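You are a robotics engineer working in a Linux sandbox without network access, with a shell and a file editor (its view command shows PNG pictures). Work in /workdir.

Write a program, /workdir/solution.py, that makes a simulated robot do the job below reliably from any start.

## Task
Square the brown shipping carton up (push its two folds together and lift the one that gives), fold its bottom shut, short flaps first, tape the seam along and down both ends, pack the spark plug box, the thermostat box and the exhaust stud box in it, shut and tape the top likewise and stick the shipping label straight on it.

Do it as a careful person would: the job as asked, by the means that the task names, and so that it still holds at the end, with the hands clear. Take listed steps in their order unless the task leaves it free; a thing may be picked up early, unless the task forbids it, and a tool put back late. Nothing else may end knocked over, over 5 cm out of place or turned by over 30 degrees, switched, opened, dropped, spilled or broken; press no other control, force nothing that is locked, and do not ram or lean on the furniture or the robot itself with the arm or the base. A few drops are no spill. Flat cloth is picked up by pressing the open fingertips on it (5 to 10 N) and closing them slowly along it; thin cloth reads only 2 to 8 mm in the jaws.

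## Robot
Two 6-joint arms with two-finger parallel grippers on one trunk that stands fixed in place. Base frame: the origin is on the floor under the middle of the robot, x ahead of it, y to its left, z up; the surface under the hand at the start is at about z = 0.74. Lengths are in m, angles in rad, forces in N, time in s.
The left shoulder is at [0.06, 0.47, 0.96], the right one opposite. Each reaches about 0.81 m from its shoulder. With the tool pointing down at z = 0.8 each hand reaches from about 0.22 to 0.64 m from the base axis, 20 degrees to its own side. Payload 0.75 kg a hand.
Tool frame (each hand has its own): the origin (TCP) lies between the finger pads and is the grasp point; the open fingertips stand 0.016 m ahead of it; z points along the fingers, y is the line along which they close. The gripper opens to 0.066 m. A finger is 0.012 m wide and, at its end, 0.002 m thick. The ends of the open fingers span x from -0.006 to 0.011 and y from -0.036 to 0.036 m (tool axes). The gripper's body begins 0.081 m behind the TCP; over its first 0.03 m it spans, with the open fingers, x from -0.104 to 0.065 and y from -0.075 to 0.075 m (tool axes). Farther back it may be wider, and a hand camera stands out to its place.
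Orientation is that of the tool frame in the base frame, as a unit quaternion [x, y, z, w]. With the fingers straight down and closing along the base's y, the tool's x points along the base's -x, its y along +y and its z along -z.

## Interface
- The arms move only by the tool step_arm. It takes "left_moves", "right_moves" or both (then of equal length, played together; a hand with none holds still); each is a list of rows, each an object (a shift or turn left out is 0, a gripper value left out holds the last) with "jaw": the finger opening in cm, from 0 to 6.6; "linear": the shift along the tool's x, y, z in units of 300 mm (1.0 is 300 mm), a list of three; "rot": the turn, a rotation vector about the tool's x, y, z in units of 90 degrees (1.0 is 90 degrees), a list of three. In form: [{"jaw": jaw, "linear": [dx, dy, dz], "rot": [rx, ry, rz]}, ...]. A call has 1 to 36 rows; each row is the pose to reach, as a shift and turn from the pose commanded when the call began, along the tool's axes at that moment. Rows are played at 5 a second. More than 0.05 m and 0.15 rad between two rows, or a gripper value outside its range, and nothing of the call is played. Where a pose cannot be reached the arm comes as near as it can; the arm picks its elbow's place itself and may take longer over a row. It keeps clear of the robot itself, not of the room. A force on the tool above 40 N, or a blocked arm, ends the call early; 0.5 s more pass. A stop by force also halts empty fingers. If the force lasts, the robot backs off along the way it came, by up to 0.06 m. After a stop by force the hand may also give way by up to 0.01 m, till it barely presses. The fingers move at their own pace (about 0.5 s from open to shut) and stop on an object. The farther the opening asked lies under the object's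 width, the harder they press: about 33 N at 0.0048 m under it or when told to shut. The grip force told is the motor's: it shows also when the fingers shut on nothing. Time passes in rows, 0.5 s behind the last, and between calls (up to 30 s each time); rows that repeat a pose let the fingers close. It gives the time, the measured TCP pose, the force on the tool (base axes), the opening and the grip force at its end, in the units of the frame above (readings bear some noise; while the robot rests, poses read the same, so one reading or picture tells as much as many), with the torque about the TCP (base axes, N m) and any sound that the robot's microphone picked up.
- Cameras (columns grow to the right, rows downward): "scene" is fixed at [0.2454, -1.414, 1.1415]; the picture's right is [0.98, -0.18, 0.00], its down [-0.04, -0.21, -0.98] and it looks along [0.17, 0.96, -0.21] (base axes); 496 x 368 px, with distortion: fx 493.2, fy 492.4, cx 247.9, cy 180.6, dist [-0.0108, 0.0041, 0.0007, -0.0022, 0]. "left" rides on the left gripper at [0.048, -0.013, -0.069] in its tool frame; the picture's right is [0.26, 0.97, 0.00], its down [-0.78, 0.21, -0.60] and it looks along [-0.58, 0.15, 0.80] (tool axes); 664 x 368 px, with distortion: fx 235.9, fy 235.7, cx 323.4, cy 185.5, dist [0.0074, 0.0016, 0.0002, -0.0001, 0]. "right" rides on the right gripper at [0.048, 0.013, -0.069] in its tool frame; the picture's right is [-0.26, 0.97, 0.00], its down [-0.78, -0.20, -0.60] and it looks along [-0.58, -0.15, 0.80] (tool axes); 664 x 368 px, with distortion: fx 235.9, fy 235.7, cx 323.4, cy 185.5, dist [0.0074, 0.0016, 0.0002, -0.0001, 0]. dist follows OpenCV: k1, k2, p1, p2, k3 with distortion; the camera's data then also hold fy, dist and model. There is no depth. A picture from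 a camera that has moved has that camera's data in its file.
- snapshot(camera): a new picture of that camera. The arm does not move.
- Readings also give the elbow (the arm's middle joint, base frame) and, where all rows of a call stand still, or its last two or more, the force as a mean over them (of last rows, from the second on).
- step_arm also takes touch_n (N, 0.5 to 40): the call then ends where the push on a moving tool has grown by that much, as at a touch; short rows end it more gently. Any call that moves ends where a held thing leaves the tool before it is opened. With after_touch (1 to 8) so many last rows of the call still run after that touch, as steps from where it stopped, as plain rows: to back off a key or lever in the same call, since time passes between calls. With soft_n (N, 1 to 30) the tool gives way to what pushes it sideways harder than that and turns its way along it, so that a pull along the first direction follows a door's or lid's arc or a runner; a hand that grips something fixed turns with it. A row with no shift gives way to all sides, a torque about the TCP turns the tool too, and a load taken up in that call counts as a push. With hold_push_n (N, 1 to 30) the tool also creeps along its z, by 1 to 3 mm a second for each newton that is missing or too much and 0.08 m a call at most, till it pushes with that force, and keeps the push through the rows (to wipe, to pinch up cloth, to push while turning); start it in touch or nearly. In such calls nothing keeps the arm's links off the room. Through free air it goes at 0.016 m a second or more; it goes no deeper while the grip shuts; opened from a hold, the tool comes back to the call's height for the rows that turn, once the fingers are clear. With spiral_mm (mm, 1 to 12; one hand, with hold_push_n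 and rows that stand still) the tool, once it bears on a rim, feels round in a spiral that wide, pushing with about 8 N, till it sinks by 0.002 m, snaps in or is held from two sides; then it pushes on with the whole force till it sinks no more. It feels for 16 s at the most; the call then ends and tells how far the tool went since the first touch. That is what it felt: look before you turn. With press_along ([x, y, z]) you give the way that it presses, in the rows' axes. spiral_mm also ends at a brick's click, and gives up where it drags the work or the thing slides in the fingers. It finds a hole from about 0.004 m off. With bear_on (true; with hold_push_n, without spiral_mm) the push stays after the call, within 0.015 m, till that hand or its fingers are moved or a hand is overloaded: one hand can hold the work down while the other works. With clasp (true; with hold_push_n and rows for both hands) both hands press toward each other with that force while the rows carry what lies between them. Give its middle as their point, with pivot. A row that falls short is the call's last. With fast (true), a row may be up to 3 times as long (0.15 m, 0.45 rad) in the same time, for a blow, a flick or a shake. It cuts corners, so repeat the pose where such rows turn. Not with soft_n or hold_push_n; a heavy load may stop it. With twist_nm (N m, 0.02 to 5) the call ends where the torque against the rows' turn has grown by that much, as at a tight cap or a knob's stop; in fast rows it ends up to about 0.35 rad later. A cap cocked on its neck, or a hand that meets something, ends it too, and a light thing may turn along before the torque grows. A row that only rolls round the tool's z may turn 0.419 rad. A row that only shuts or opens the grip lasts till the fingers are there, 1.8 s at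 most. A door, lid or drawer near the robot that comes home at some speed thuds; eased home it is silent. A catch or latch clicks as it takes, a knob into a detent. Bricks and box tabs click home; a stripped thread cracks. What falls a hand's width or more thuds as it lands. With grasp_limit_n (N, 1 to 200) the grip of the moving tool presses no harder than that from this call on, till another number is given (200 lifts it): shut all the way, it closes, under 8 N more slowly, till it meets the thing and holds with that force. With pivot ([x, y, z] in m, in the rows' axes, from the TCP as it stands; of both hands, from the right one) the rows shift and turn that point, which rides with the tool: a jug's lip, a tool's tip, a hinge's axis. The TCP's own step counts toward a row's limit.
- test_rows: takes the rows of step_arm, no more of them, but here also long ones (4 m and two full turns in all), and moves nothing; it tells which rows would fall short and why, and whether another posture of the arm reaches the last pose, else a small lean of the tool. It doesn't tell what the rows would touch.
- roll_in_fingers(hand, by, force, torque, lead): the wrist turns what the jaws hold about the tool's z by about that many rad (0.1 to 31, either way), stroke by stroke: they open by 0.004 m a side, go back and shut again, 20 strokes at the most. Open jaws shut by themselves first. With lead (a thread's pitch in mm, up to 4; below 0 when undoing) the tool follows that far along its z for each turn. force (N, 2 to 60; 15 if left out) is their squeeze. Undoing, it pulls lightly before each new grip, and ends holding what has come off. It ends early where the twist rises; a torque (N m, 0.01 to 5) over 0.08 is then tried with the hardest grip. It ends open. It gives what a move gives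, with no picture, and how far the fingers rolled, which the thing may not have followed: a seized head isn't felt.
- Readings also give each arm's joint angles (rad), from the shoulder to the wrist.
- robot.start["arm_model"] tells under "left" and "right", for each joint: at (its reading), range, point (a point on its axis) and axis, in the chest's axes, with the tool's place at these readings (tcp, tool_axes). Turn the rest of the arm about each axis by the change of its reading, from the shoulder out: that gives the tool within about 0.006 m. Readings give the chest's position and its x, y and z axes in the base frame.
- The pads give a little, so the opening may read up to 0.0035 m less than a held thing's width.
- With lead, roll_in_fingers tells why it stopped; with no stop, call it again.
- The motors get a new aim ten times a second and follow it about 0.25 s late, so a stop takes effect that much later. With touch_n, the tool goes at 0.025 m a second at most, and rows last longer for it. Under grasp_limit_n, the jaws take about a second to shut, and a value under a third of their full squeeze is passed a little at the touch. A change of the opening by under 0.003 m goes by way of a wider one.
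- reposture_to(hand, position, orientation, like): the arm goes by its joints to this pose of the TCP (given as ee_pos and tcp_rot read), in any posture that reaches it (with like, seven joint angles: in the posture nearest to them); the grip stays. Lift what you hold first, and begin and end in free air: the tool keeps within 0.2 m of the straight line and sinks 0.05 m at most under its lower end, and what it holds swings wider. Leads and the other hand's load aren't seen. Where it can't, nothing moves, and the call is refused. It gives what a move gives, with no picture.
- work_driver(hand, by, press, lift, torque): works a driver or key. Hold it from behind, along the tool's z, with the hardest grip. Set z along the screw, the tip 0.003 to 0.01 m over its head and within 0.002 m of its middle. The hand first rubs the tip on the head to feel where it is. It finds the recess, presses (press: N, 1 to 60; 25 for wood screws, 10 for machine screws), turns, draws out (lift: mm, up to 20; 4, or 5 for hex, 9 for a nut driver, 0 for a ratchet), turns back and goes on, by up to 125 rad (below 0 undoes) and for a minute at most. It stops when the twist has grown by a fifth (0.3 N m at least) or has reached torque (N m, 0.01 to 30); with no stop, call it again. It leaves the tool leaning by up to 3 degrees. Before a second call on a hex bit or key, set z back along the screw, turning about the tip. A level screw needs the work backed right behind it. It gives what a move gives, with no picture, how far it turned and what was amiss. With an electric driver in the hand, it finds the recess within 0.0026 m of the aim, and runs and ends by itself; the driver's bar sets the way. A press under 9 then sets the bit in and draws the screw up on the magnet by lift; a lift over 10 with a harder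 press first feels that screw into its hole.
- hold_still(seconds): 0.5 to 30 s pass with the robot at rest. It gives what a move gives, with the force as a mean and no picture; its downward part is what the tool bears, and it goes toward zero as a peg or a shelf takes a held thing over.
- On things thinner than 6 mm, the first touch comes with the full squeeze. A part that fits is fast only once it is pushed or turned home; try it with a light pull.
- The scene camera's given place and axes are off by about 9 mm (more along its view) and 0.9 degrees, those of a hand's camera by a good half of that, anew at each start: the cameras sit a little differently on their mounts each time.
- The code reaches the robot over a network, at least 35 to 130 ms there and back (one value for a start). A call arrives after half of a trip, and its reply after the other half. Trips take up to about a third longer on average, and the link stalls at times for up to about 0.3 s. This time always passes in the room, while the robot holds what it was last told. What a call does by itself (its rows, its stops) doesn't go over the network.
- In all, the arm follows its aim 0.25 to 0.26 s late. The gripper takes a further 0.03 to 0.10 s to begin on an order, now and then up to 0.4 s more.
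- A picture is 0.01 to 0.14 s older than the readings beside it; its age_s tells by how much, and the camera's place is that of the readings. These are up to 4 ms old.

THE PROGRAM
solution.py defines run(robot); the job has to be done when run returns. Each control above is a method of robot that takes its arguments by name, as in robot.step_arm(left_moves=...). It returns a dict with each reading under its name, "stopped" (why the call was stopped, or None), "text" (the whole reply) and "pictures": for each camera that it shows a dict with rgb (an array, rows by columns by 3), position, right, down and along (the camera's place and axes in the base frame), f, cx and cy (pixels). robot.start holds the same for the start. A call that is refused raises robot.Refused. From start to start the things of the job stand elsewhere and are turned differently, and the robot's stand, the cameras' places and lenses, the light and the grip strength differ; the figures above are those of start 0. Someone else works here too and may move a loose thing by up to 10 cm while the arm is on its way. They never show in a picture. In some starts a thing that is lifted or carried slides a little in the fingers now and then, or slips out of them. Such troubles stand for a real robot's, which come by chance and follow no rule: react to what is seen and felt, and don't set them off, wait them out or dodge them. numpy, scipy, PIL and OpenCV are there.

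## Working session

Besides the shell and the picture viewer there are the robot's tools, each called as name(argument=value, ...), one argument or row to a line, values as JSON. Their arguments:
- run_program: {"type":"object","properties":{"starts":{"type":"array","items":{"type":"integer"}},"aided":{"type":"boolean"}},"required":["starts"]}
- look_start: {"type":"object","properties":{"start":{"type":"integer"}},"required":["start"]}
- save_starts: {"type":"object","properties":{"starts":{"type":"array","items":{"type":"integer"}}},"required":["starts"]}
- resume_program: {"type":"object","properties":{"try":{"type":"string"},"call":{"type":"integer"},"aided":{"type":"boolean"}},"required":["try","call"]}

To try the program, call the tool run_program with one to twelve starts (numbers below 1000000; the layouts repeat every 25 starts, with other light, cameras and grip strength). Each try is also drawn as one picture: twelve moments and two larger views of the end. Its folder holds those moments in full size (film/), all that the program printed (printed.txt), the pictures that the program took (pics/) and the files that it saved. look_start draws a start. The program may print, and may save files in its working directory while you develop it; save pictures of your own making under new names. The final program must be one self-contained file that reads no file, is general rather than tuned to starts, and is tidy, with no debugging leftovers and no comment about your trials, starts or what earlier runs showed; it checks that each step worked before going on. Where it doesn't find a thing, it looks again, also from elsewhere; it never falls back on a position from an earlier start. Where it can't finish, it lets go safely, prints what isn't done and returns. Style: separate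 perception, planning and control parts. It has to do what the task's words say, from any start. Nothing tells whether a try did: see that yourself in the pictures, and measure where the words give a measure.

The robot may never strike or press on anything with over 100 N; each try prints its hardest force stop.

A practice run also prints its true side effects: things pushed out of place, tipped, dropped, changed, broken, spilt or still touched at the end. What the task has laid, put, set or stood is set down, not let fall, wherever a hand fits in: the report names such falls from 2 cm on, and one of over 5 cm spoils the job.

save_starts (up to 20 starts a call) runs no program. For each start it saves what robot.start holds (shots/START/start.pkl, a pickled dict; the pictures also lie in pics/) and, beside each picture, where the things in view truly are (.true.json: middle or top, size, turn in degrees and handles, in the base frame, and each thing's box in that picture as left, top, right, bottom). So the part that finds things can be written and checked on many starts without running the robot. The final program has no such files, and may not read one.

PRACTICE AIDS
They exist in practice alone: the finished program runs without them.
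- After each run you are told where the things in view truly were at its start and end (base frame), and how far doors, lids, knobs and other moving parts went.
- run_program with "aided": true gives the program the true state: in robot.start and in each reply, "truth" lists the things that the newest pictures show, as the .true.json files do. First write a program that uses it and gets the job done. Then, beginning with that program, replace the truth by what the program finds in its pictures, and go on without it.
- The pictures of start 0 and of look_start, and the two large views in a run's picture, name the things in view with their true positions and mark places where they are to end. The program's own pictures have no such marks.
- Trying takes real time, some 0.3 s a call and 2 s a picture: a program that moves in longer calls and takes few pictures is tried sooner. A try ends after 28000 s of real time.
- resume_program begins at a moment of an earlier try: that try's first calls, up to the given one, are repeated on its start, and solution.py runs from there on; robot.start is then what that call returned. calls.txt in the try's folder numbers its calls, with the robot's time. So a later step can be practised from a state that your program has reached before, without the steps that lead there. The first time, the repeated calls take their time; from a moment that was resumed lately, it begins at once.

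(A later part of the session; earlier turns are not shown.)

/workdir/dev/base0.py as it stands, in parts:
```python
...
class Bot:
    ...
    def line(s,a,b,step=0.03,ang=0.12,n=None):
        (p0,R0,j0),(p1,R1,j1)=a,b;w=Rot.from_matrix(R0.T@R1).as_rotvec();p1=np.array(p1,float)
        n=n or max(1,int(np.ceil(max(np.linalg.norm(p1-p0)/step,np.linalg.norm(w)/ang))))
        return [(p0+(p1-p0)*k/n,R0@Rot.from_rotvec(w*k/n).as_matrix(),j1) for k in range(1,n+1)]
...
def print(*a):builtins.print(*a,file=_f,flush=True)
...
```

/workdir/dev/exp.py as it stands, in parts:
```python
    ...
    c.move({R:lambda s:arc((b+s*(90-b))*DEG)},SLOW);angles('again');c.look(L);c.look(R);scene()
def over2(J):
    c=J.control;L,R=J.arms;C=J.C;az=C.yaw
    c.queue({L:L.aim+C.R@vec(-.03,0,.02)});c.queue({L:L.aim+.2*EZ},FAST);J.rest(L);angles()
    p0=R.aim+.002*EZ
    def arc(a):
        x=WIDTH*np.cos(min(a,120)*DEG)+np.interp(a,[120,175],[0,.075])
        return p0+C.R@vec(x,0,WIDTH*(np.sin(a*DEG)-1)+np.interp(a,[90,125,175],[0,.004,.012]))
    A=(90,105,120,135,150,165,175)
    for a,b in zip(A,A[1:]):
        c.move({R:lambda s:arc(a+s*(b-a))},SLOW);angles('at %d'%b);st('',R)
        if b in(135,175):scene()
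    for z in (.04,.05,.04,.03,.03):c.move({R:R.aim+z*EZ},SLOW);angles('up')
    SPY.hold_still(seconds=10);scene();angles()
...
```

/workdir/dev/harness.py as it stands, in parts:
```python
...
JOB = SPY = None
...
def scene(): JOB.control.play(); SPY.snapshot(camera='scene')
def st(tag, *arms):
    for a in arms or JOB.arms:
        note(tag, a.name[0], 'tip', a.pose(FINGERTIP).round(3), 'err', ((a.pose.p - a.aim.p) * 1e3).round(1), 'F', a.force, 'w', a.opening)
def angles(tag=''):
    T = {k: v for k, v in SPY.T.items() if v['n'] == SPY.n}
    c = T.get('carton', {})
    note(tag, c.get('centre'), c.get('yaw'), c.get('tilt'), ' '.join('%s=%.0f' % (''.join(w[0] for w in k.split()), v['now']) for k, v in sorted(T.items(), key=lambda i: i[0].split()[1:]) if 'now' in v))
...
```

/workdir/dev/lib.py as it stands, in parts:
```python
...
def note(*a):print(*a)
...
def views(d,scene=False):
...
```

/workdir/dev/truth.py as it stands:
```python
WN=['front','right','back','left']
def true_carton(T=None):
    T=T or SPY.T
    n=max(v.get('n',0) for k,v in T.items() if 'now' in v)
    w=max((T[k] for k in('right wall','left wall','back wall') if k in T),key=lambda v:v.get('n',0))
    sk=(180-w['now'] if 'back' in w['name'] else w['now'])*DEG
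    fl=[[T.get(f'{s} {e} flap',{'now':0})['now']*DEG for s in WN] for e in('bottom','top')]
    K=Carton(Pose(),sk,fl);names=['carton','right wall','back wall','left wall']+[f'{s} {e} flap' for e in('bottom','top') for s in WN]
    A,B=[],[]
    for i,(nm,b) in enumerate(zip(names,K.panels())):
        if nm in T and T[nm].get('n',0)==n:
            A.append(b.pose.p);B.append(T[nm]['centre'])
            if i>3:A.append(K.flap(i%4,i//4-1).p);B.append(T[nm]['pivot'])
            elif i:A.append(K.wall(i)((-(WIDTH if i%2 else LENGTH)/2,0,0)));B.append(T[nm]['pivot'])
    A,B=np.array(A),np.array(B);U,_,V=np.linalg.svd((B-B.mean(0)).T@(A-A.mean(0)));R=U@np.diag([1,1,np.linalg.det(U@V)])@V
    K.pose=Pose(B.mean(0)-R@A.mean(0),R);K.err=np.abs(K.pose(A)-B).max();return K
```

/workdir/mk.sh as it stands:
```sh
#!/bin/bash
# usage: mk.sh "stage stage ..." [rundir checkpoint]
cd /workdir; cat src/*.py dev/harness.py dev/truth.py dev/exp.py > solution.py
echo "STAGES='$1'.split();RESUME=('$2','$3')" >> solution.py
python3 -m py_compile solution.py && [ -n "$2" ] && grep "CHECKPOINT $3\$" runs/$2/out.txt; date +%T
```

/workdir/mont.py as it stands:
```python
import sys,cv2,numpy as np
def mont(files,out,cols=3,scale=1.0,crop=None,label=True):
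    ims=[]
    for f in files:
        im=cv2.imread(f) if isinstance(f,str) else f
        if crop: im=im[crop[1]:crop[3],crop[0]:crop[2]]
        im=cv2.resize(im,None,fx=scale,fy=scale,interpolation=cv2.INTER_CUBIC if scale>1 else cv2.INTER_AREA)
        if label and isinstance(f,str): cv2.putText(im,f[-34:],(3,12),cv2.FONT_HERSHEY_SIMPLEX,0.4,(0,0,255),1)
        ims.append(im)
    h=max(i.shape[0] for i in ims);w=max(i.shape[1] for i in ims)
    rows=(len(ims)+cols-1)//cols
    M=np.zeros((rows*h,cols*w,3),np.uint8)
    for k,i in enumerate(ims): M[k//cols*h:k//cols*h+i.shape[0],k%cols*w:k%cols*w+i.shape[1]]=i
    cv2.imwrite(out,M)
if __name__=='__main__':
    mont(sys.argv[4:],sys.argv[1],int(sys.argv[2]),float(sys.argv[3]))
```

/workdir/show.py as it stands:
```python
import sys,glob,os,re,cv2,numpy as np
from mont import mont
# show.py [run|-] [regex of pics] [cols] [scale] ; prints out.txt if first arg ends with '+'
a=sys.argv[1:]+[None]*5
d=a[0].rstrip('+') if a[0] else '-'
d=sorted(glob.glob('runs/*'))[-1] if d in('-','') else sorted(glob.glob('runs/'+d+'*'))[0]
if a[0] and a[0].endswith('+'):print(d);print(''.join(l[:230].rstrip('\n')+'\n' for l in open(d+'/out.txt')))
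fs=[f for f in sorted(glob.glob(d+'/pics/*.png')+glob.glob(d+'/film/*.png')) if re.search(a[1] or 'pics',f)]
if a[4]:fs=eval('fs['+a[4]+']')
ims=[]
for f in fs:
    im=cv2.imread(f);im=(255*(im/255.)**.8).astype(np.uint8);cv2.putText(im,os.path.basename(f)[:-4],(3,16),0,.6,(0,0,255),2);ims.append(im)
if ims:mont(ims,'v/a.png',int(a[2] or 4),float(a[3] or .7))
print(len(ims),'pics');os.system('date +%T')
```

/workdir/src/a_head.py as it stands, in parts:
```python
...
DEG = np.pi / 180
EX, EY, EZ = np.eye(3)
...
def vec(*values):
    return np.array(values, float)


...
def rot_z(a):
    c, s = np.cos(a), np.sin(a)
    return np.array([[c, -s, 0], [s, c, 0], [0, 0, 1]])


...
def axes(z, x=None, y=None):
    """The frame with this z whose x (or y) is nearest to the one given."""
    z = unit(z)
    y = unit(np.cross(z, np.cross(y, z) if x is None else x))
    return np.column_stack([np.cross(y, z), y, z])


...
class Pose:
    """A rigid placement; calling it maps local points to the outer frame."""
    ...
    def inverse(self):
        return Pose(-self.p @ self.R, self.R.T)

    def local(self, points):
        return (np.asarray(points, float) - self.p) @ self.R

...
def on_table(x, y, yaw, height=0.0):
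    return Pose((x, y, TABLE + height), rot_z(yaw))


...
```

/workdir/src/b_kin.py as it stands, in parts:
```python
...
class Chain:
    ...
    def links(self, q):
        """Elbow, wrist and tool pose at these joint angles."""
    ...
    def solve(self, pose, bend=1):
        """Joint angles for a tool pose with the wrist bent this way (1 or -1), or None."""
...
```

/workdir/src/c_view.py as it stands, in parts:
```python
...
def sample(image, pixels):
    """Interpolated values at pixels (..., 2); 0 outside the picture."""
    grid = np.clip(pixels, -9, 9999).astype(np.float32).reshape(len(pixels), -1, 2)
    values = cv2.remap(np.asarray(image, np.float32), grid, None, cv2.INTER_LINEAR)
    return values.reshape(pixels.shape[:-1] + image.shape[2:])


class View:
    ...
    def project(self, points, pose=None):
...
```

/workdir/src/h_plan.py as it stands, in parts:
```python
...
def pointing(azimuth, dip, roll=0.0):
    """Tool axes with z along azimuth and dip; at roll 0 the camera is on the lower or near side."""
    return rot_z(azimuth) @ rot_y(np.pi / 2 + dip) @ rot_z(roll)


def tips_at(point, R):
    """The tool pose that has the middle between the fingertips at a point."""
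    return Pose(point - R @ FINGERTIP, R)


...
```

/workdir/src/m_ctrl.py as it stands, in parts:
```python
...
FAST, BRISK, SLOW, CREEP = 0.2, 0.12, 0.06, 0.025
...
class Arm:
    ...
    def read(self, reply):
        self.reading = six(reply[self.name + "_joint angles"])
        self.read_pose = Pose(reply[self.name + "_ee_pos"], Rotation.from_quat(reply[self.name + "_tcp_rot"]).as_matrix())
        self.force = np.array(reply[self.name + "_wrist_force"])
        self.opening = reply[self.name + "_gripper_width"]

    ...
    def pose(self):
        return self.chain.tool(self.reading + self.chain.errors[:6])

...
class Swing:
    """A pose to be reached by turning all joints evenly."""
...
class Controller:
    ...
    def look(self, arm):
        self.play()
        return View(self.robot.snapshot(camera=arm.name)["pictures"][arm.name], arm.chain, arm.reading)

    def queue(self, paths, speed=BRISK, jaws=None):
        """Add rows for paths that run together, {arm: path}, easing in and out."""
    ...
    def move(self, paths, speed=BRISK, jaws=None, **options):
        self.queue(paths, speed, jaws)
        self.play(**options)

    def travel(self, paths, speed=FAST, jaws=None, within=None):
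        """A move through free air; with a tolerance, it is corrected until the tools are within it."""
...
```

View /workdir/v/a.png

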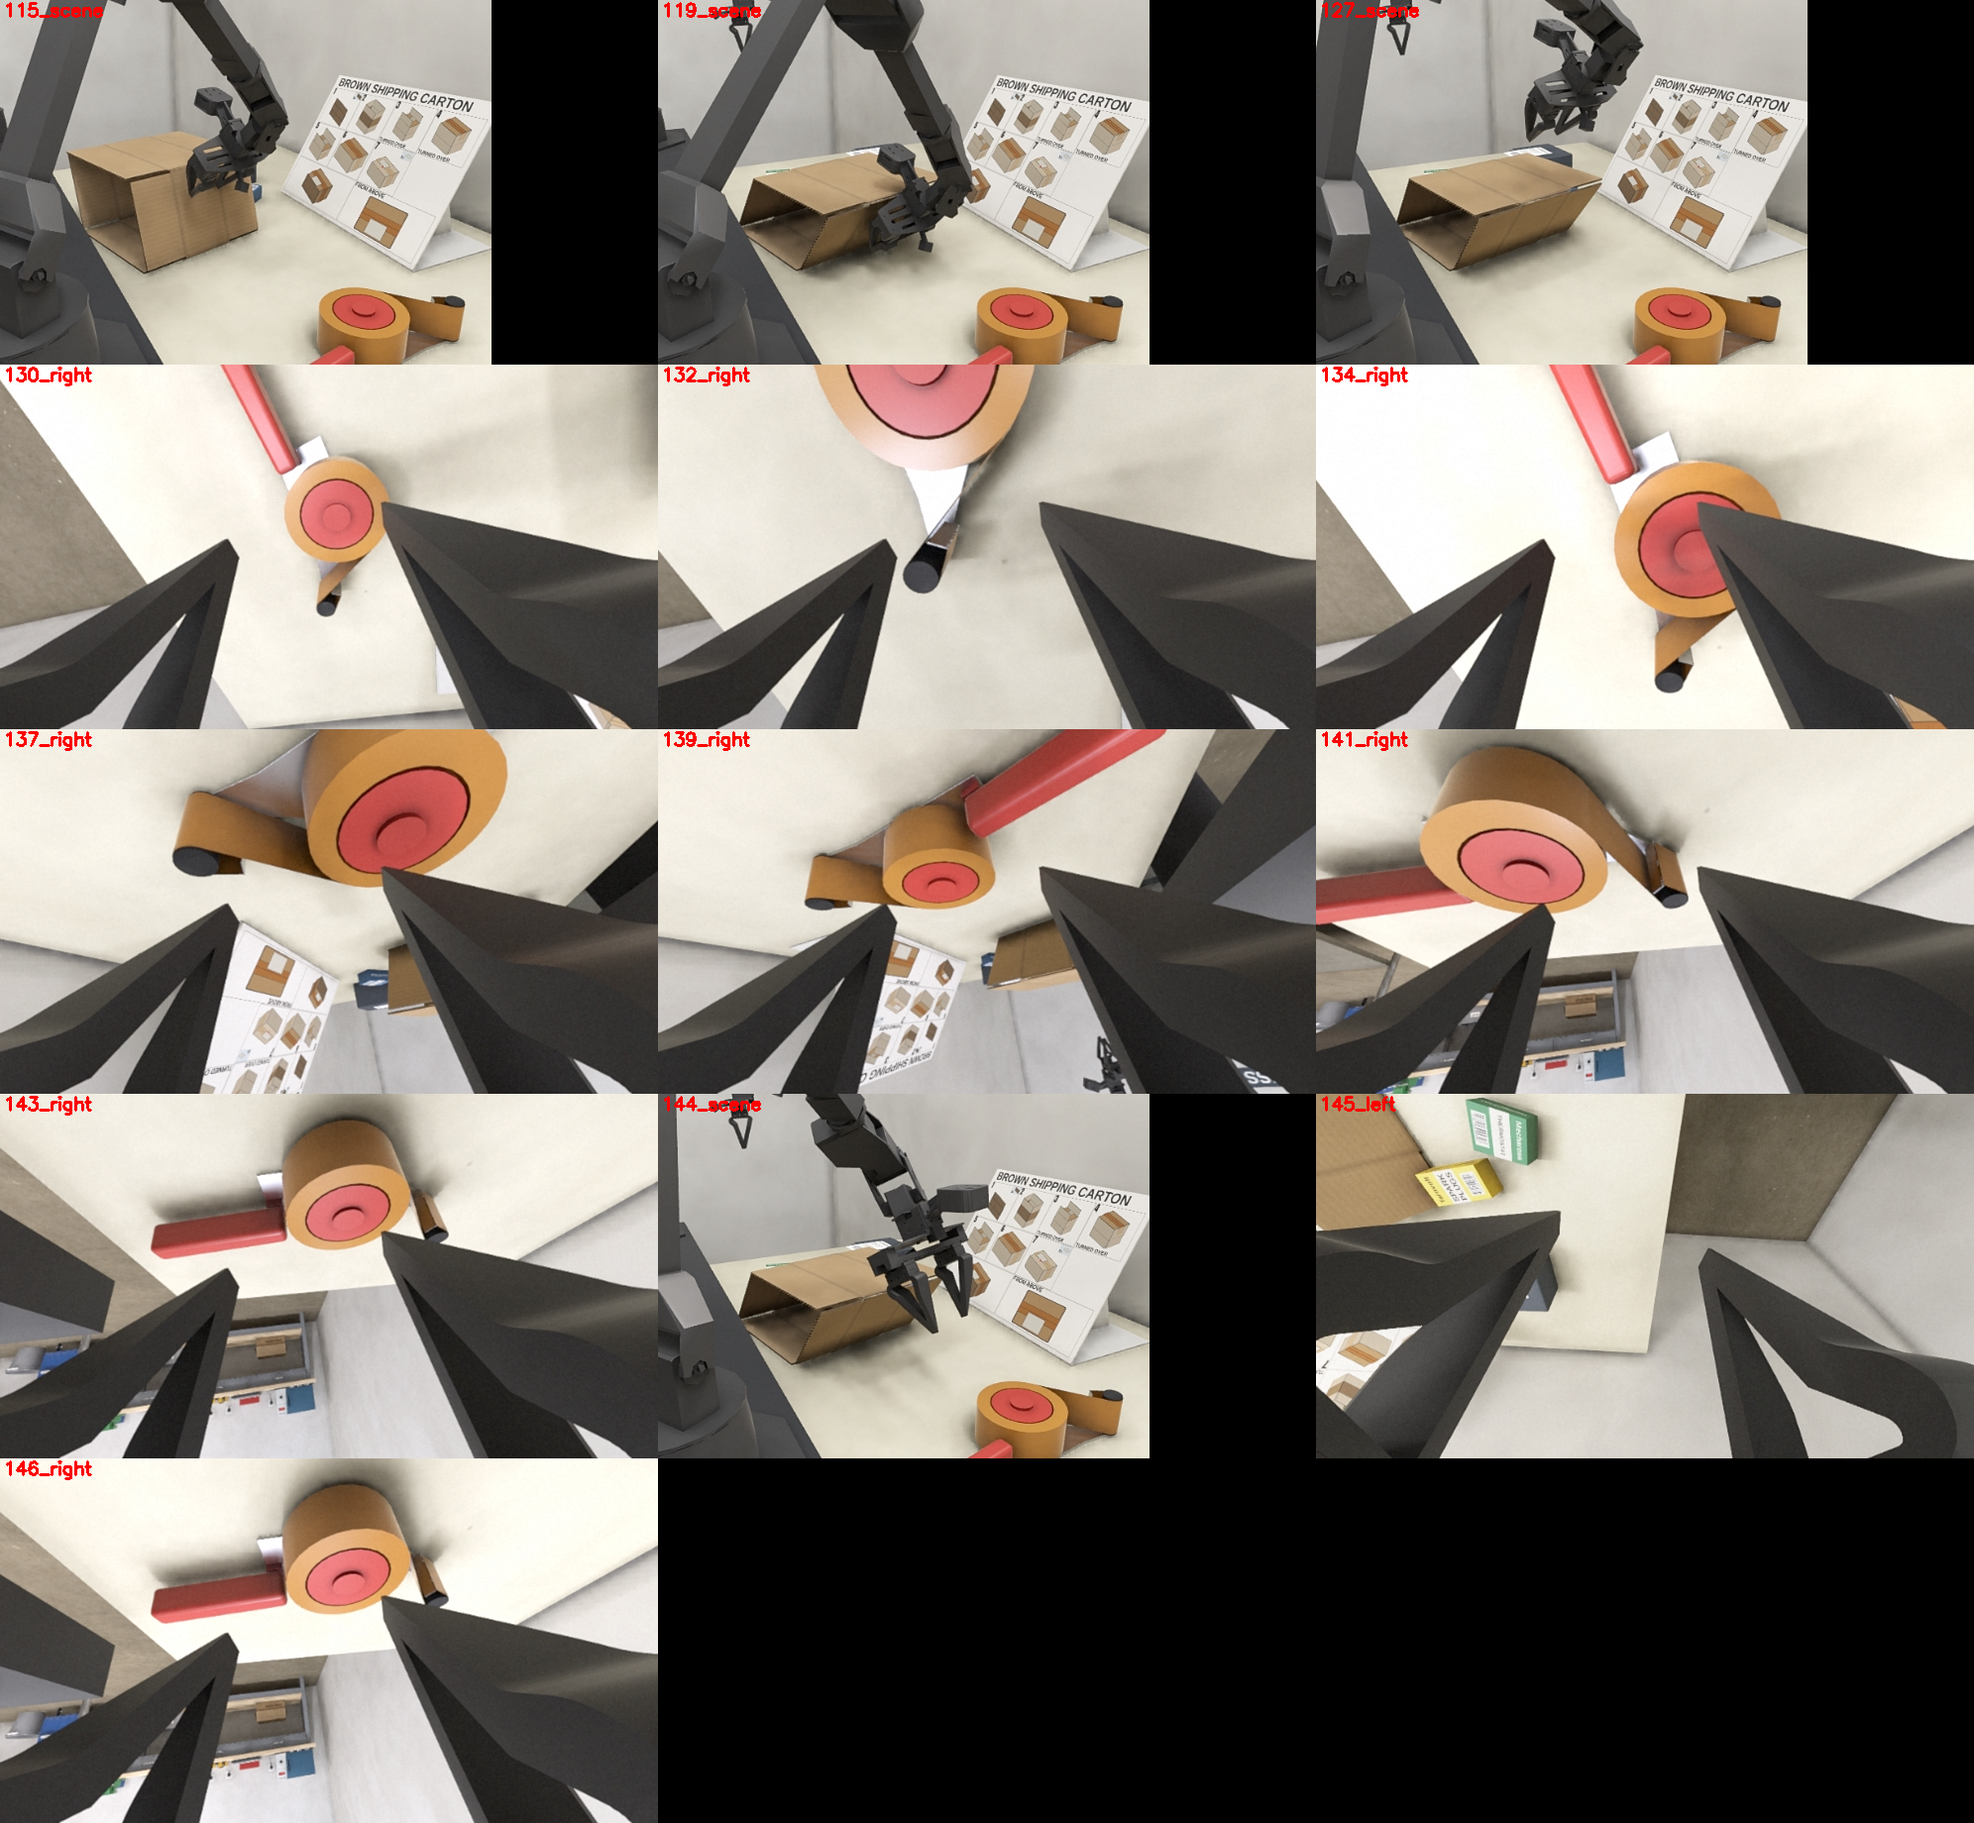

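```bash
cd /workdir && cat > dev/t2.py <<'EOF'
exec(open('/workdir/dev/lib.py').read())
V=[v for v in views('016') if v.chain.name=='right']
G=on_table(.404,-.486,10*DEG)
def rect(v,z,x0,x1,y0,y1,s):
    gx,gy=np.meshgrid(np.arange(x0,x1,1/s),np.arange(y1,y0,-1/s))
    im=sample(v.raw,v.project(G(np.stack([gx,gy,0*gx+z],-1)*1e-3)))[...,::-1];im=np.ascontiguousarray((255*(im/255)**.8).astype(np.uint8));o=im.copy()
    for x in range(x0,x1,10):
        cv2.line(o,(int((x-x0)*s),0),(int((x-x0)*s),9999),(255,0,0),1)
        if x%20==0:cv2.putText(im,str(x),(int((x-x0)*s),12),0,.45,(255,0,0));cv2.putText(o,str(x),(int((x-x0)*s),12),0,.45,(255,0,0))
    for y in range(y0,y1,10):
        cv2.line(o,(0,int((y1-y)*s)),(9999,int((y1-y)*s)),(255,0,0),1)
        for i in(im,o):cv2.putText(i,str(y),(0,int((y1-y)*s)),0,.45,(255,0,0))
    return cv2.addWeighted(im,.7,o,.3,0)
mont([rect(V[0],53,-160,170,-80,80,2.8),rect(V[0],41,-160,170,-80,80,2.8),rect(V[1],53,60,170,-10,70,6),rect(V[2],41,-160,20,-70,20,5),rect(V[1],2,60,170,-10,70,6),rect(V[5],53,60,170,-10,70,6)],'v/a.png',2,1)
EOF
python3 dev/t2.py
```

```text
(no output)
```

View /workdir/v/a.png

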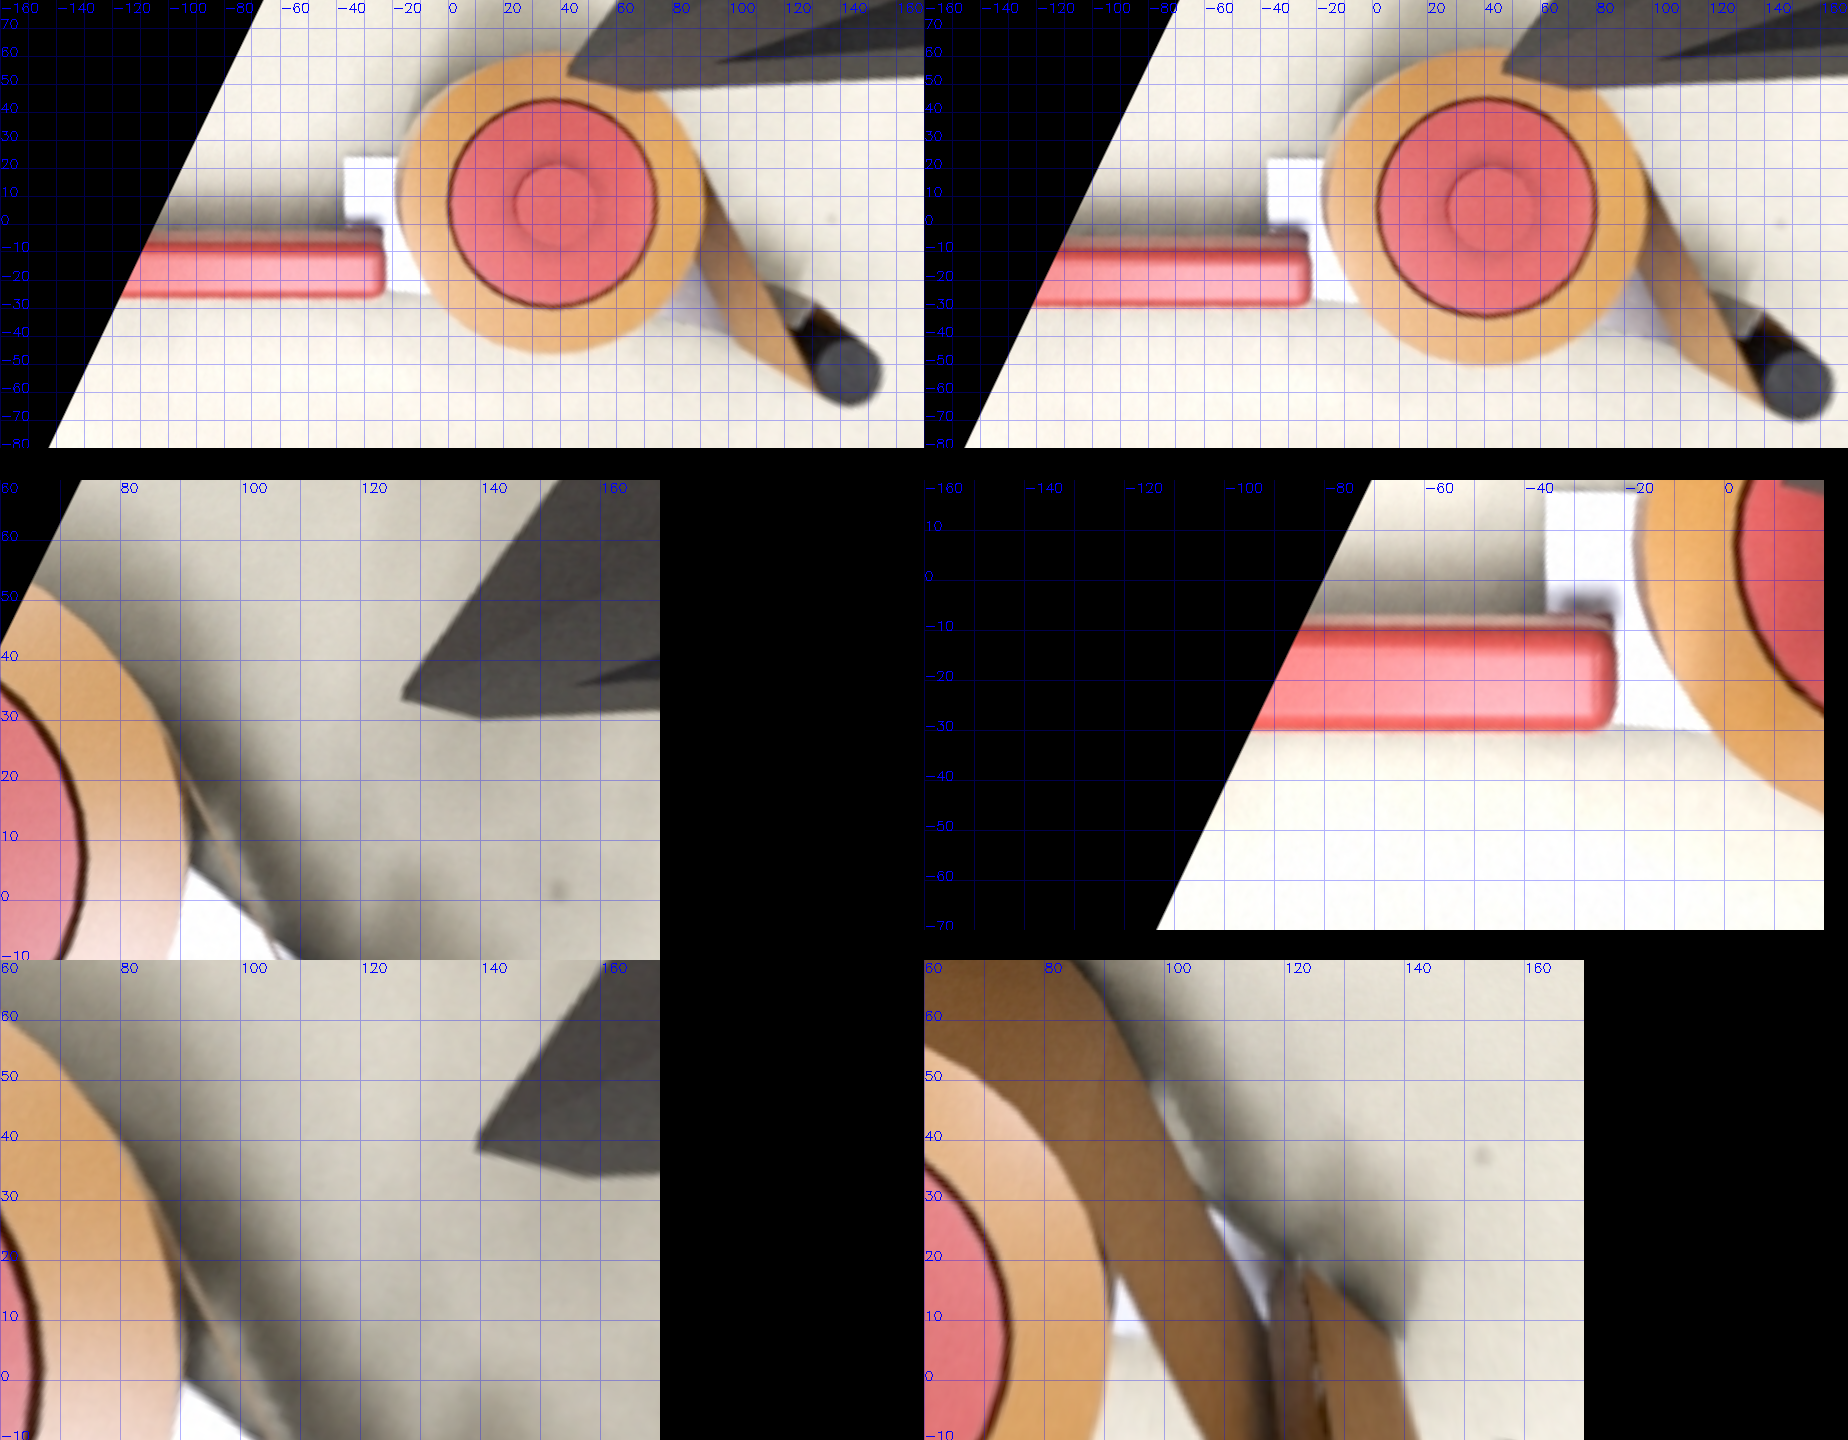

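```bash
cd /workdir && sed -i '$d' dev/t2.py && cat >> dev/t2.py <<'EOF'
def crop(v,s=5):
    x,y=v.project(G((.135,-.045,.03))).astype(int);return img(v,s,.55)[(y-55)*s:(y+55)*s,(x-60)*s:(x+60)*s]
mont([rect(V[1],53,100,170,-70,-10,8),rect(V[5],53,100,170,-70,-10,8),rect(V[3],53,100,170,-70,-10,8),crop(V[1]),crop(V[5]),crop(V[3])],'v/a.png',3,.9)
for v in V:print(G.local(v.pose.p))
EOF
python3 dev/t2.py
```

```text
[-0.0333  0.0346  0.2833]
[0.0941 0.0206 0.1881]
[-0.0267  0.0042  0.1974]
[ 0.0332 -0.1064  0.1564]
[-0.0865 -0.15    0.1779]
[0.1049 0.1255 0.1626]
[0.0024 0.1741 0.1843]
[0.0024 0.1741 0.1843]
```

View /workdir/v/a.png

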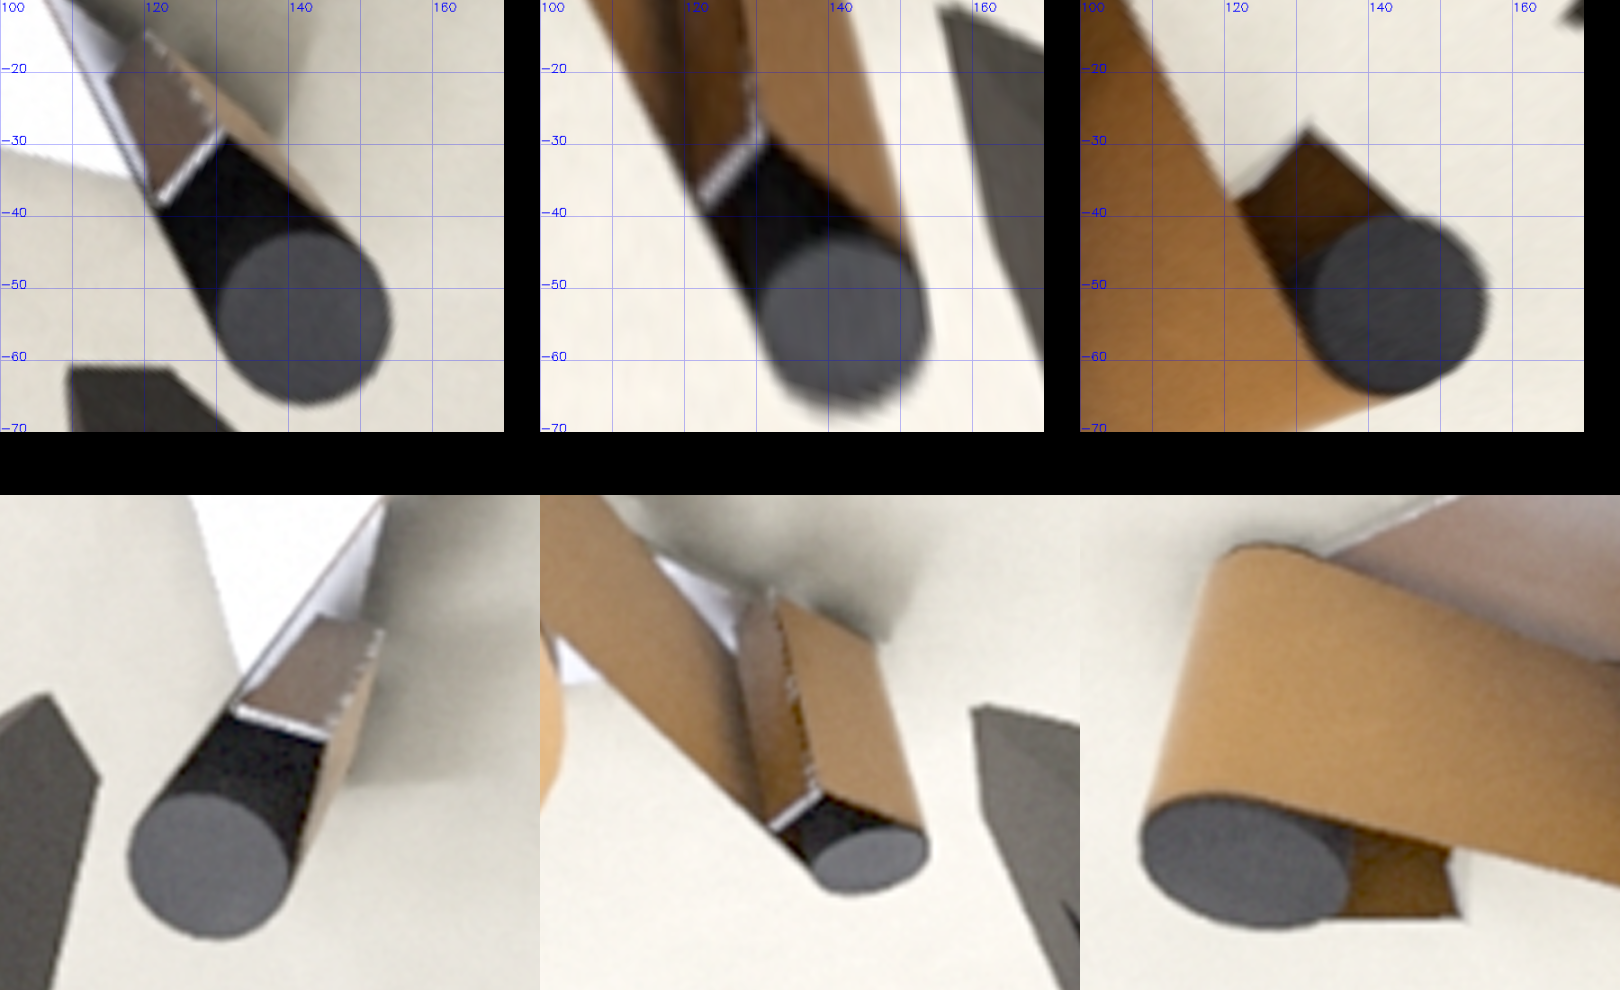

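```bash
cd /workdir && cat >> dev/lib.py <<'EOF'
def feas(ch,poses):
    o=[]
    for b in(1,-1):
        Q=[ch.solve(p,b) for p in poses]
        if any(q is None for q in Q):o.append('%d: fail %s'%(b,''.join('x' if q is None else '.' for q in Q)));continue
        Q=np.array(Q);sp=[np.linalg.norm(ch.links(q)[1]-ch.shoulder) for q in Q]
        o.append('%d: span %.2f-%.2f '%(b,min(sp),max(sp))+' '.join('%d..%d'%(a,c) for a,c in zip(Q.min(0)[3:]/DEG,Q.max(0)[3:]/DEG))+' jump %d'%(np.abs(np.diff(Q,axis=0)).max()/DEG if len(Q)>1 else 0))
    return ' | '.join(o)
EOF
cat > dev/t3.py <<'EOF'
exec(open('/workdir/dev/lib.py').read())
print(RC.low/DEG,RC.high/DEG)
for d in (90,75,60,50):
    grip=tips_at(vec(-.187,.035,-.021),pointing(0,d*DEG))
    print('dip',d,'pick',feas(RC,[on_table(x,y,10*DEG,.029)@Pose((.1425,-.053,0))@grip for x,y in((.404,-.486),(.404,-.44),(.404,-.636),(.504,-.536))]))
    for cx,cy,az in((.4,-.1,0),(.4,-.1,-20),(.4,-.1,20),(.45,-.15,0)):
      for top in(.105,.181):
        S=on_table(cx,cy,az*DEG,top)
        def gun(x,z,lean):return S@Pose((x,0,z),axes(-EY,-EZ)@rot_z(lean*DEG))
        P=[gun(.126,-.05,-5),gun(.126,0,-5),gun(.11,.012,0),gun(.05,.012,15),gun(0,.012,30),gun(-.05,.012,45),gun(-.11,.012,55),gun(-.126,-.06,55),gun(-.126,-.06,25)]
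        print('  ',cx,cy,az,top,feas(RC,[p@grip for p in P]))
EOF
python3 dev/t3.py
```

```text
[-167.5518  -96.5514    9.4486 -167.5518  -97.5518 -167.5518] [167.5518  62.5515 170.5518 167.5518 118.5513 167.5518]
dip 90 pick 1: span 0.31-0.42 0..0 30..43 -41..-9 jump 32 | -1: fail xxxx
   0.4 -0.1 0 0.105 1: span 0.20-0.55 96..154 66..84 -52..75 jump 44 | -1: fail ....x...x
   0.4 -0.1 0 0.181 1: span 0.20-0.56 92..151 49..71 -42..87 jump 49 | -1: fail .....x..x
   0.4 -0.1 -20 0.105 1: fail .....xx.x | -1: fail ....x....
   0.4 -0.1 -20 0.181 1: fail ........x | -1: fail ....x....
   0.4 -0.1 20 0.105 1: fail xx....... | -1: fail xx...x..x
   0.4 -0.1 20 0.181 1: fail xxx...... | -1: fail xxx..xx..
   0.45 -0.15 0 0.105 1: span 0.19-0.58 92..133 73..87 -52..85 jump 49 | -1: fail .....x..x
   0.45 -0.15 0 0.181 1: span 0.19-0.60 89..129 61..77 -34..99 jump 48 | -1: fail .....x...
dip 75 pick 1: span 0.25-0.37 16..30 8..23 -74..-30 jump 44 | -1: span 0.25-0.37 -163..-149 -23..-8 105..149 jump 44
   0.4 -0.1 0 0.105 1: fail ......xx. | -1: fail ........x
   0.4 -0.1 0 0.181 1: fail ......xx. | -1: fail .....x...
   0.4 -0.1 -20 0.105 1: fail ........x | -1: fail ....x....
   0.4 -0.1 -20 0.181 1: span 0.30-0.51 -161..120 14..53 -100..92 jump 266 | -1: span 0.30-0.51 -100..56 -53..-14 -155..138 jump 259
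   0.4 -0.1 20 0.105 1: fail xxx...... | -1: fail xxx..x..x
   0.4 -0.1 20 0.181 1: fail xxx...... | -1: fail xxx...x..
   0.45 -0.15 0 0.105 1: span 0.16-0.60 74..157 49..79 -52..101 jump 58 | -1: fail .....x..x
   0.45 -0.15 0 0.181 1: fail xx....... | -1: fail xx....x..
dip 60 pick 1: fail .x.. | -1: span 0.20-0.32 -101..-21 -25..-14 8..64 jump 80
   0.4 -0.1 0 0.105 1: span 0.20-0.59 -146..160 16..76 -87..108 jump 299 | -1: fail ........x
   0.4 -0.1 0 0.181 1: fail .x....... | -1: fail .x.......
   0.4 -0.1 -20 0.105 1: span 0.32-0.51 -131..67 1..54 -108..101 jump 197 | -1: span 0.32-0.51 -118..75 -54..-1 -94..107 jump 192
   0.4 -0.1 -20 0.181 1: span 0.35-0.54 -101..59 13..60 -135..152 jump 288 | -1: fail ....x....
   0.4 -0.1 20 0.105 1: fail xxx...... | -1: fail xxx..x...
   0.4 -0.1 20 0.181 1: fail xxx...... | -1: fail xxx....x.
   0.45 -0.15 0 0.105 1: fail xx....xx. | -1: fail xx...x...
   0.45 -0.15 0 0.181 1: fail xxx...... | -1: fail xxx......
dip 50 pick 1: fail xx.. | -1: span 0.18-0.30 -83..-16 -39..-25 0..26 jump 66
   0.4 -0.1 0 0.105 1: fail .x....... | -1: fail .x.......
   0.4 -0.1 0 0.181 1: fail xxx...... | -1: fail xxx......
   0.4 -0.1 -20 0.105 1: fail ....x.... | -1: span 0.35-0.54 -148..143 -59..-16 -70..71 jump 291
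   0.4 -0.1 -20 0.181 1: span 0.38-0.57 -84..44 28..70 -151..167 jump 318 | -1: span 0.38-0.57 -157..159 -70..-28 -59..55 jump 317
   0.4 -0.1 20 0.105 1: fail xxx....x. | -1: fail xxx......
   0.4 -0.1 20 0.181 1: fail xxx...... | -1: fail xxx......
   0.45 -0.15 0 0.105 1: fail xxx...... | -1: fail xxx..x...
   0.45 -0.15 0 0.181 1: fail xxx...... | -1: fail xxx......
```

```bash
cd /workdir && python3 - <<'EOF'
s=open('dev/exp.py').read()
s=s[:s.index('def over2(J)')]+'''def gunrep(t):
    R=JOB.right;g=SPY.T['red tape gun'];P=R.pose@GRIP.inverse()
    note(t,'fresh' if g['n']==SPY.n else 'old','c',(P.local(g['centre'])*1e3).round(),'h',(P.local(g['handles'][0])*1e3).round(),g['yaw'],g['tilt'],'w',R.opening,'F',R.force,'dq',((R.reading-R.goal)*1e3).round())
    for k,v in SPY.T.items():
        if 'tape' in k and k!='red tape gun' and v['n']==SPY.n:note(v)
GRIP=tips_at(vec(-.19,.035,-.022),pointing(0,90*DEG))
def gunpick(J):
    c=J.control;L,R=J.arms;G=on_table(.404,-.486,10*DEG,.029)@Pose((.1425,-.053,0));J.G=G
    c.travel({R:Swing(G@GRIP+.1*EZ)},jaws={R:.045})
    c.travel({R:G@GRIP},SLOW,within=.001);gunrep('at');c.look(R)
    c.grip({R:0});gunrep('shut')
    c.move({R:R.aim+.02*EZ},CREEP);gunrep('2cm')
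    c.move({R:R.aim+.15*EZ},SLOW);scene();c.look(R);gunrep('up');SPY.hold_still(seconds=4);gunrep('later')
def gunlay(J):
    c=J.control;L,R=J.arms;S=on_table(.42,-.17,0,.0122)
    def gun(x,z,lean):return S@Pose((x,0,z),axes(-EY,-EZ)@rot_z(lean*DEG))@GRIP
    c.queue({R:R.aim+.12*EZ});c.travel({R:Swing(gun(.08,.06,20))},BRISK,within=.002);scene();gunrep('vertical')
    c.travel({L:Swing(tips_at(vec(.42,-.03,.79),pointing(-85*DEG,45*DEG)))});c.look(L)
    c.move({L:tips_at(vec(.42,-.06,.746),pointing(-85*DEG,45*DEG))},SLOW);st('',L)
    for z in(.025,.012,.005):c.move({R:gun(.08,z,20)},CREEP);gunrep(z)
    scene();c.look(L)
    for x in(.07,.05,.02,-.02,-.06):c.move({R:gun(x,.005,20)},CREEP);gunrep(x);angles()
    scene();c.look(L);gunrep('')
    for z in(.02,.04,.07):c.move({R:gun(x,z,20)},CREEP);gunrep(z)
    scene();c.look(L);gunrep('');angles()
'''
open('dev/exp.py','w').write(s)
EOF
./mk.sh "calibrate gunpick gunlay" 006_start14 calibrate; python3 dev/dry.py
```

```text
[31 56s] CHECKPOINT calibrate
22:21:53
ck gunpick 40
ck gunlay 63
52s] cpu 0.2
[63 53s] CHECKPOINT gunlay
```

resume_program(
  try="006_start14",
  call=31,
  aided=true,
)

```text
start 14: the program ran to its end; ended at 117 s after 37 calls; force stops 0; side effects: pc carton left is still touched; pc carton left top is still touched; pc gun is still touched; picture: runs/017_start14/film.png
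truly, at the start (base frame, m): brown shipping carton middle [0.38, -0.102, 0.742], turned -72.0 degrees; spark plug box middle [0.412, 0.134, 0.76], turned -172.0 degrees; brown shipping carton inside top [0.338, -0.117, 0.818], turned -72.0 degrees; thermostat box middle [0.337, 0.244, 0.76], turned -13.0 degrees; exhaust stud box middle [0.561, 0.061, 0.755], turned 36.0 degrees; shipping label middle [0.55, 0.197, 0.815], turned -88.0 degrees; brown shipping carton left wall middle [0.369, -0.069, 0.748], turned to 2.0 degrees (shut 90.0, open 0.0); brown shipping carton left bottom flap middle [0.288, -0.096, 0.748], turned to 0.0 degrees (shut 90.0, open 0.0); brown shipping carton front bottom flap middle [0.296, -0.131, 0.742], turned to 0.0 degrees (shut 90.0, open 0.0); brown shipping carton left top flap middle [0.449, -0.042, 0.748], turned to 0.0 degrees (shut 90.0, open 0.0); brown shipping carton front top flap middle [0.464, -0.074, 0.742], turned to 0.0 degrees (shut 90.0, open 0.0); brown shipping carton back wall middle [0.427, -0.245, 0.751], turned to 178.0 degrees (shut 90.0, open 0.0); brown shipping carton back bottom flap middle [0.343, -0.273, 0.751], turned to 0.0 degrees (shut 90.0, open 0.0); brown shipping carton back top flap middle [0.512, -0.216, 0.751], turned to 0.0 degrees (shut 90.0, open 0.0); brown shipping carton right wall middle [0.439, -0.278, 0.744], turned to 2.0 degrees (shut 90.0, open 0.0); brown shipping carton right bottom flap middle [0.358, -0.305, 0.744], turned to -0.0 degrees (shut 90.0, open 0.0)
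truly, at the end (base frame, m): spark plug box middle [0.412, 0.134, 0.76], turned -172.0 degrees; brown shipping carton inside top [0.341, -0.13, 0.818], turned -71.0 degrees; thermostat box middle [0.337, 0.244, 0.76], turned -13.0 degrees; exhaust stud box middle [0.561, 0.061, 0.755], turned 36.0 degrees; shipping label middle [0.55, 0.197, 0.815], turned -88.0 degrees; brown shipping carton left top flap middle [0.453, -0.055, 0.748], turned to 0.3 degrees (shut 90.0, open 0.0); brown shipping carton left wall middle [0.372, -0.082, 0.748], turned to 2.0 degrees (shut 90.0, open 0.0); red tape gun middle [0.356, -0.146, 0.961], turned 53.0 degrees; brown shipping carton left bottom flap middle [0.292, -0.11, 0.748], turned to 0.0 degrees (shut 90.0, open 0.0); brown shipping carton front bottom flap middle [0.299, -0.144, 0.742], turned to 0.0 degrees (shut 90.0, open 0.0); brown shipping carton back top flap middle [0.516, -0.229, 0.751], turned to 0.0 degrees (shut 90.0, open 0.0); brown shipping carton back wall middle [0.431, -0.258, 0.751], turned to 178.0 degrees (shut 90.0, open 0.0); brown shipping carton right top flap middle [0.523, -0.264, 0.744], turned to -0.0 degrees (shut 90.0, open 0.0); brown shipping carton right wall middle [0.443, -0.291, 0.744], turned to 2.0 degrees (shut 90.0, open 0.0); brown shipping carton back bottom flap middle [0.347, -0.286, 0.751], turned to 0.0 degrees (shut 90.0, open 0.0); brown shipping carton right bottom flap middle [0.362, -0.318, 0.744], turned to -0.0 degrees (shut 90.0, open 0.0)
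truly, parts that move: brown shipping carton left wall turns from 90 (shut) to 0 (open) degrees: 2 at the start, 2 to 2 on the way, 2 at the end; brown shipping carton left bottom flap turns from 90 (shut) to 0 (open) degrees: 0 at the start, 0 to 0 on the way, 0 at the end; brown shipping carton front bottom flap turns from 90 (shut) to 0 (open) degrees: 0 at the start, 0 to 0 on the way, 0 at the end; brown shipping carton left top flap turns from 90 (shut) to 0 (open) degrees: 0 at the start, 0 to 0.3 on the way, 0.3 at the end; brown shipping carton front top flap turns from 90 (shut) to 0 (open) degrees: 0 at the start, 0 to 0 on the way, 0 at the end; brown shipping carton back wall turns from 90 (shut) to 0 (open) degrees: 178 at the start, 178 to 178 on the way, 178 at the end; brown shipping carton back bottom flap turns from 90 (shut) to 0 (open) degrees: 0 at the start, 0 to 0 on the way, 0 at the end; brown shipping carton back top flap turns from 90 (shut) to 0 (open) degrees: 0 at the start, 0 to 0 on the way, 0 at the end
ck gunpick 43
ck gunlay 68
```

```bash
cd /workdir && python3 show.py -+ pics 4 .75 | sed 's/array//g; s/lbf=.*//'
```

```text
22:24:37
runs/017_start14
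[36 67s] at fresh c [-141.   54.    2.] h [-234.   37.    1.] 10.0 0 w 0.0449 F [-0.8  1.2 -6.4] dq [-4.  4.  1.  0. -2. -2.]
[38 68s] shut fresh c [-141.   55.    2.] h [-235.   37.    1.] 10.0 0 w 0.0218 F [-1.2 -0.3 -1.9] dq [-6.  4.  1. -2. -4. -2.]
[39 70s] 2cm fresh c [-140.   55.   -2.] h [-234.   38.    3.] 9.0 5 w 0.0218 F [ -2.   -0.3 -15.2] dq [-4. 19.  1. -7. -0.  7.]
[42 74s] up fresh c [-141.   54.  -32.] h [-216.   38.   24.] 8.0 39 w 0.0218 F [  1.5   0.3 -15.8] dq [-13.  16.   9. -16.   1.  14.]
[43 78s] later fresh c [-140.   54.  -30.] h [-215.   38.   26.] 8.0 38 w 0.0218 F [  1.5   0.3 -15.8] dq [-13.  16.   9. -16.   1.  14.]
[43 78s] cpu 0.1
[43 78s] CHECKPOINT gunpick
[47 88s] vertical fresh c [-140.   49.  -35.] h [-215.   32.   20.] 67.0 124 w 0.0218 F [12.7  4.  -6.6] dq [ 2.  3. -2.  2. -3. 11.]
[50 94s]  l tip [ 0.423 -0.062  0.755] err [ 3.2 -1.8  8.8] F [-10.7  14.7  12.4] w 0.0659
[51 96s] 0.025 fresh c [-140.   49.  -35.] h [-215.   32.   20.] 65.0 124 w 0.0218 F [4.1 0.9 2.1] dq [ -0.  -0.   1.   5.   1. -12.]
[52 98s] 0.012 fresh c [-140.   48.  -35.] h [-215.   33.   21.] 65.0 124 w 0.0218 F [-3.9 -1.2  2.1] dq [-0. -0.  1.  9.  0. -7.]
[53 99s] 0.005 fresh c [-140.   49.  -35.] h [-215.   33.   21.] 65.0 124 w 0.0218 F [-5.7 -2.   2.6] dq [-0.  1.  2.  9.  1. -5.]
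[56 100s] 0.07 fresh c [-139.   49.  -35.] h [-216.   32.   20.] 63.0 123 w 0.0218 F [ 19.8   3.4 -13.8] dq [ -6.  11.  -3.  14.   0. -27.]
[56 100s]  None None None 
[57 102s] 0.05 fresh c [-138.   50.  -29.] h [-220.   32.   18.] 56.0 118 w 0.0218 F [ 19.4   3.9 -14.4] dq [-10.  15.  -8.  13.   2. -34.]
[57 102s]  None None None 
[58 104s] 0.02 fresh c [-138.   49.  -27.] h [-221.   31.   16.] 56.0 116 w 0.0218 F [ 14.7   4.2 -12.9] dq [ -2.   8.  -8.  12.   5. -14.]
[58 104s]  None None None 
[59 107s] -0.02 fresh c [-138.   50.  -27.] h [-221.   32.   15.] 56.0 116 w 0.0218 F [ 13.1   2.4 -12.9] dq [ -2.   9.  -5.  11.   7. -14.]
[59 107s]  None None None 
[60 110s] -0.06 fresh c [-137.   49.  -24.] h [-222.   31.   14.] 51.0 113 w 0.0218 F [ 10.9   4.1 -11.5] dq [ -0.   1.  -3.  14.   7. -21.]
[60 110s]  None None None 
[62 110s]  fresh c [-137.   49.  -24.] h [-222.   31.   14.] 51.0 113 w 0.0218 F [ 10.9   4.1 -11.5] dq [ -0.   1.  -3.  14.   7. -21.]
[63 111s] 0.02 fresh c [-137.   48.  -24.] h [-222.   32.   14.] 53.0 112 w 0.0218 F [ 10.4   3.1 -16.5] dq [ -0.  13.  -0. -12.   3.  -9.]
[64 113s] 0.04 fresh c [-137.   48.  -24.] h [-222.   31.   14.] 53.0 112 w 0.0218 F [ -0.5  -0.7 -16.5] dq [ -0.  11.   2. -15.   1.  -6.]
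[65 116s] 0.07 fresh c [-137.   50.  -24.] h [-222.   32.   14.] 53.0 111 w 0.0218 F [ -0.6  -0.3 -16.9] dq [ -0.  10.   5. -18.   2.  -8.]
[67 116s]  fresh c [-137.   50.  -24.] h [-222.   32.   14.] 53.0 111 w 0.0218 F [ -0.6  -0.3 -16.9] dq [ -0.  10.   5. -18.   2.  -8.]
[67 116s]  None None None 
[67 116s] cpu 0.3
[68 117s] CHECKPOINT gunlay

11 pics
```

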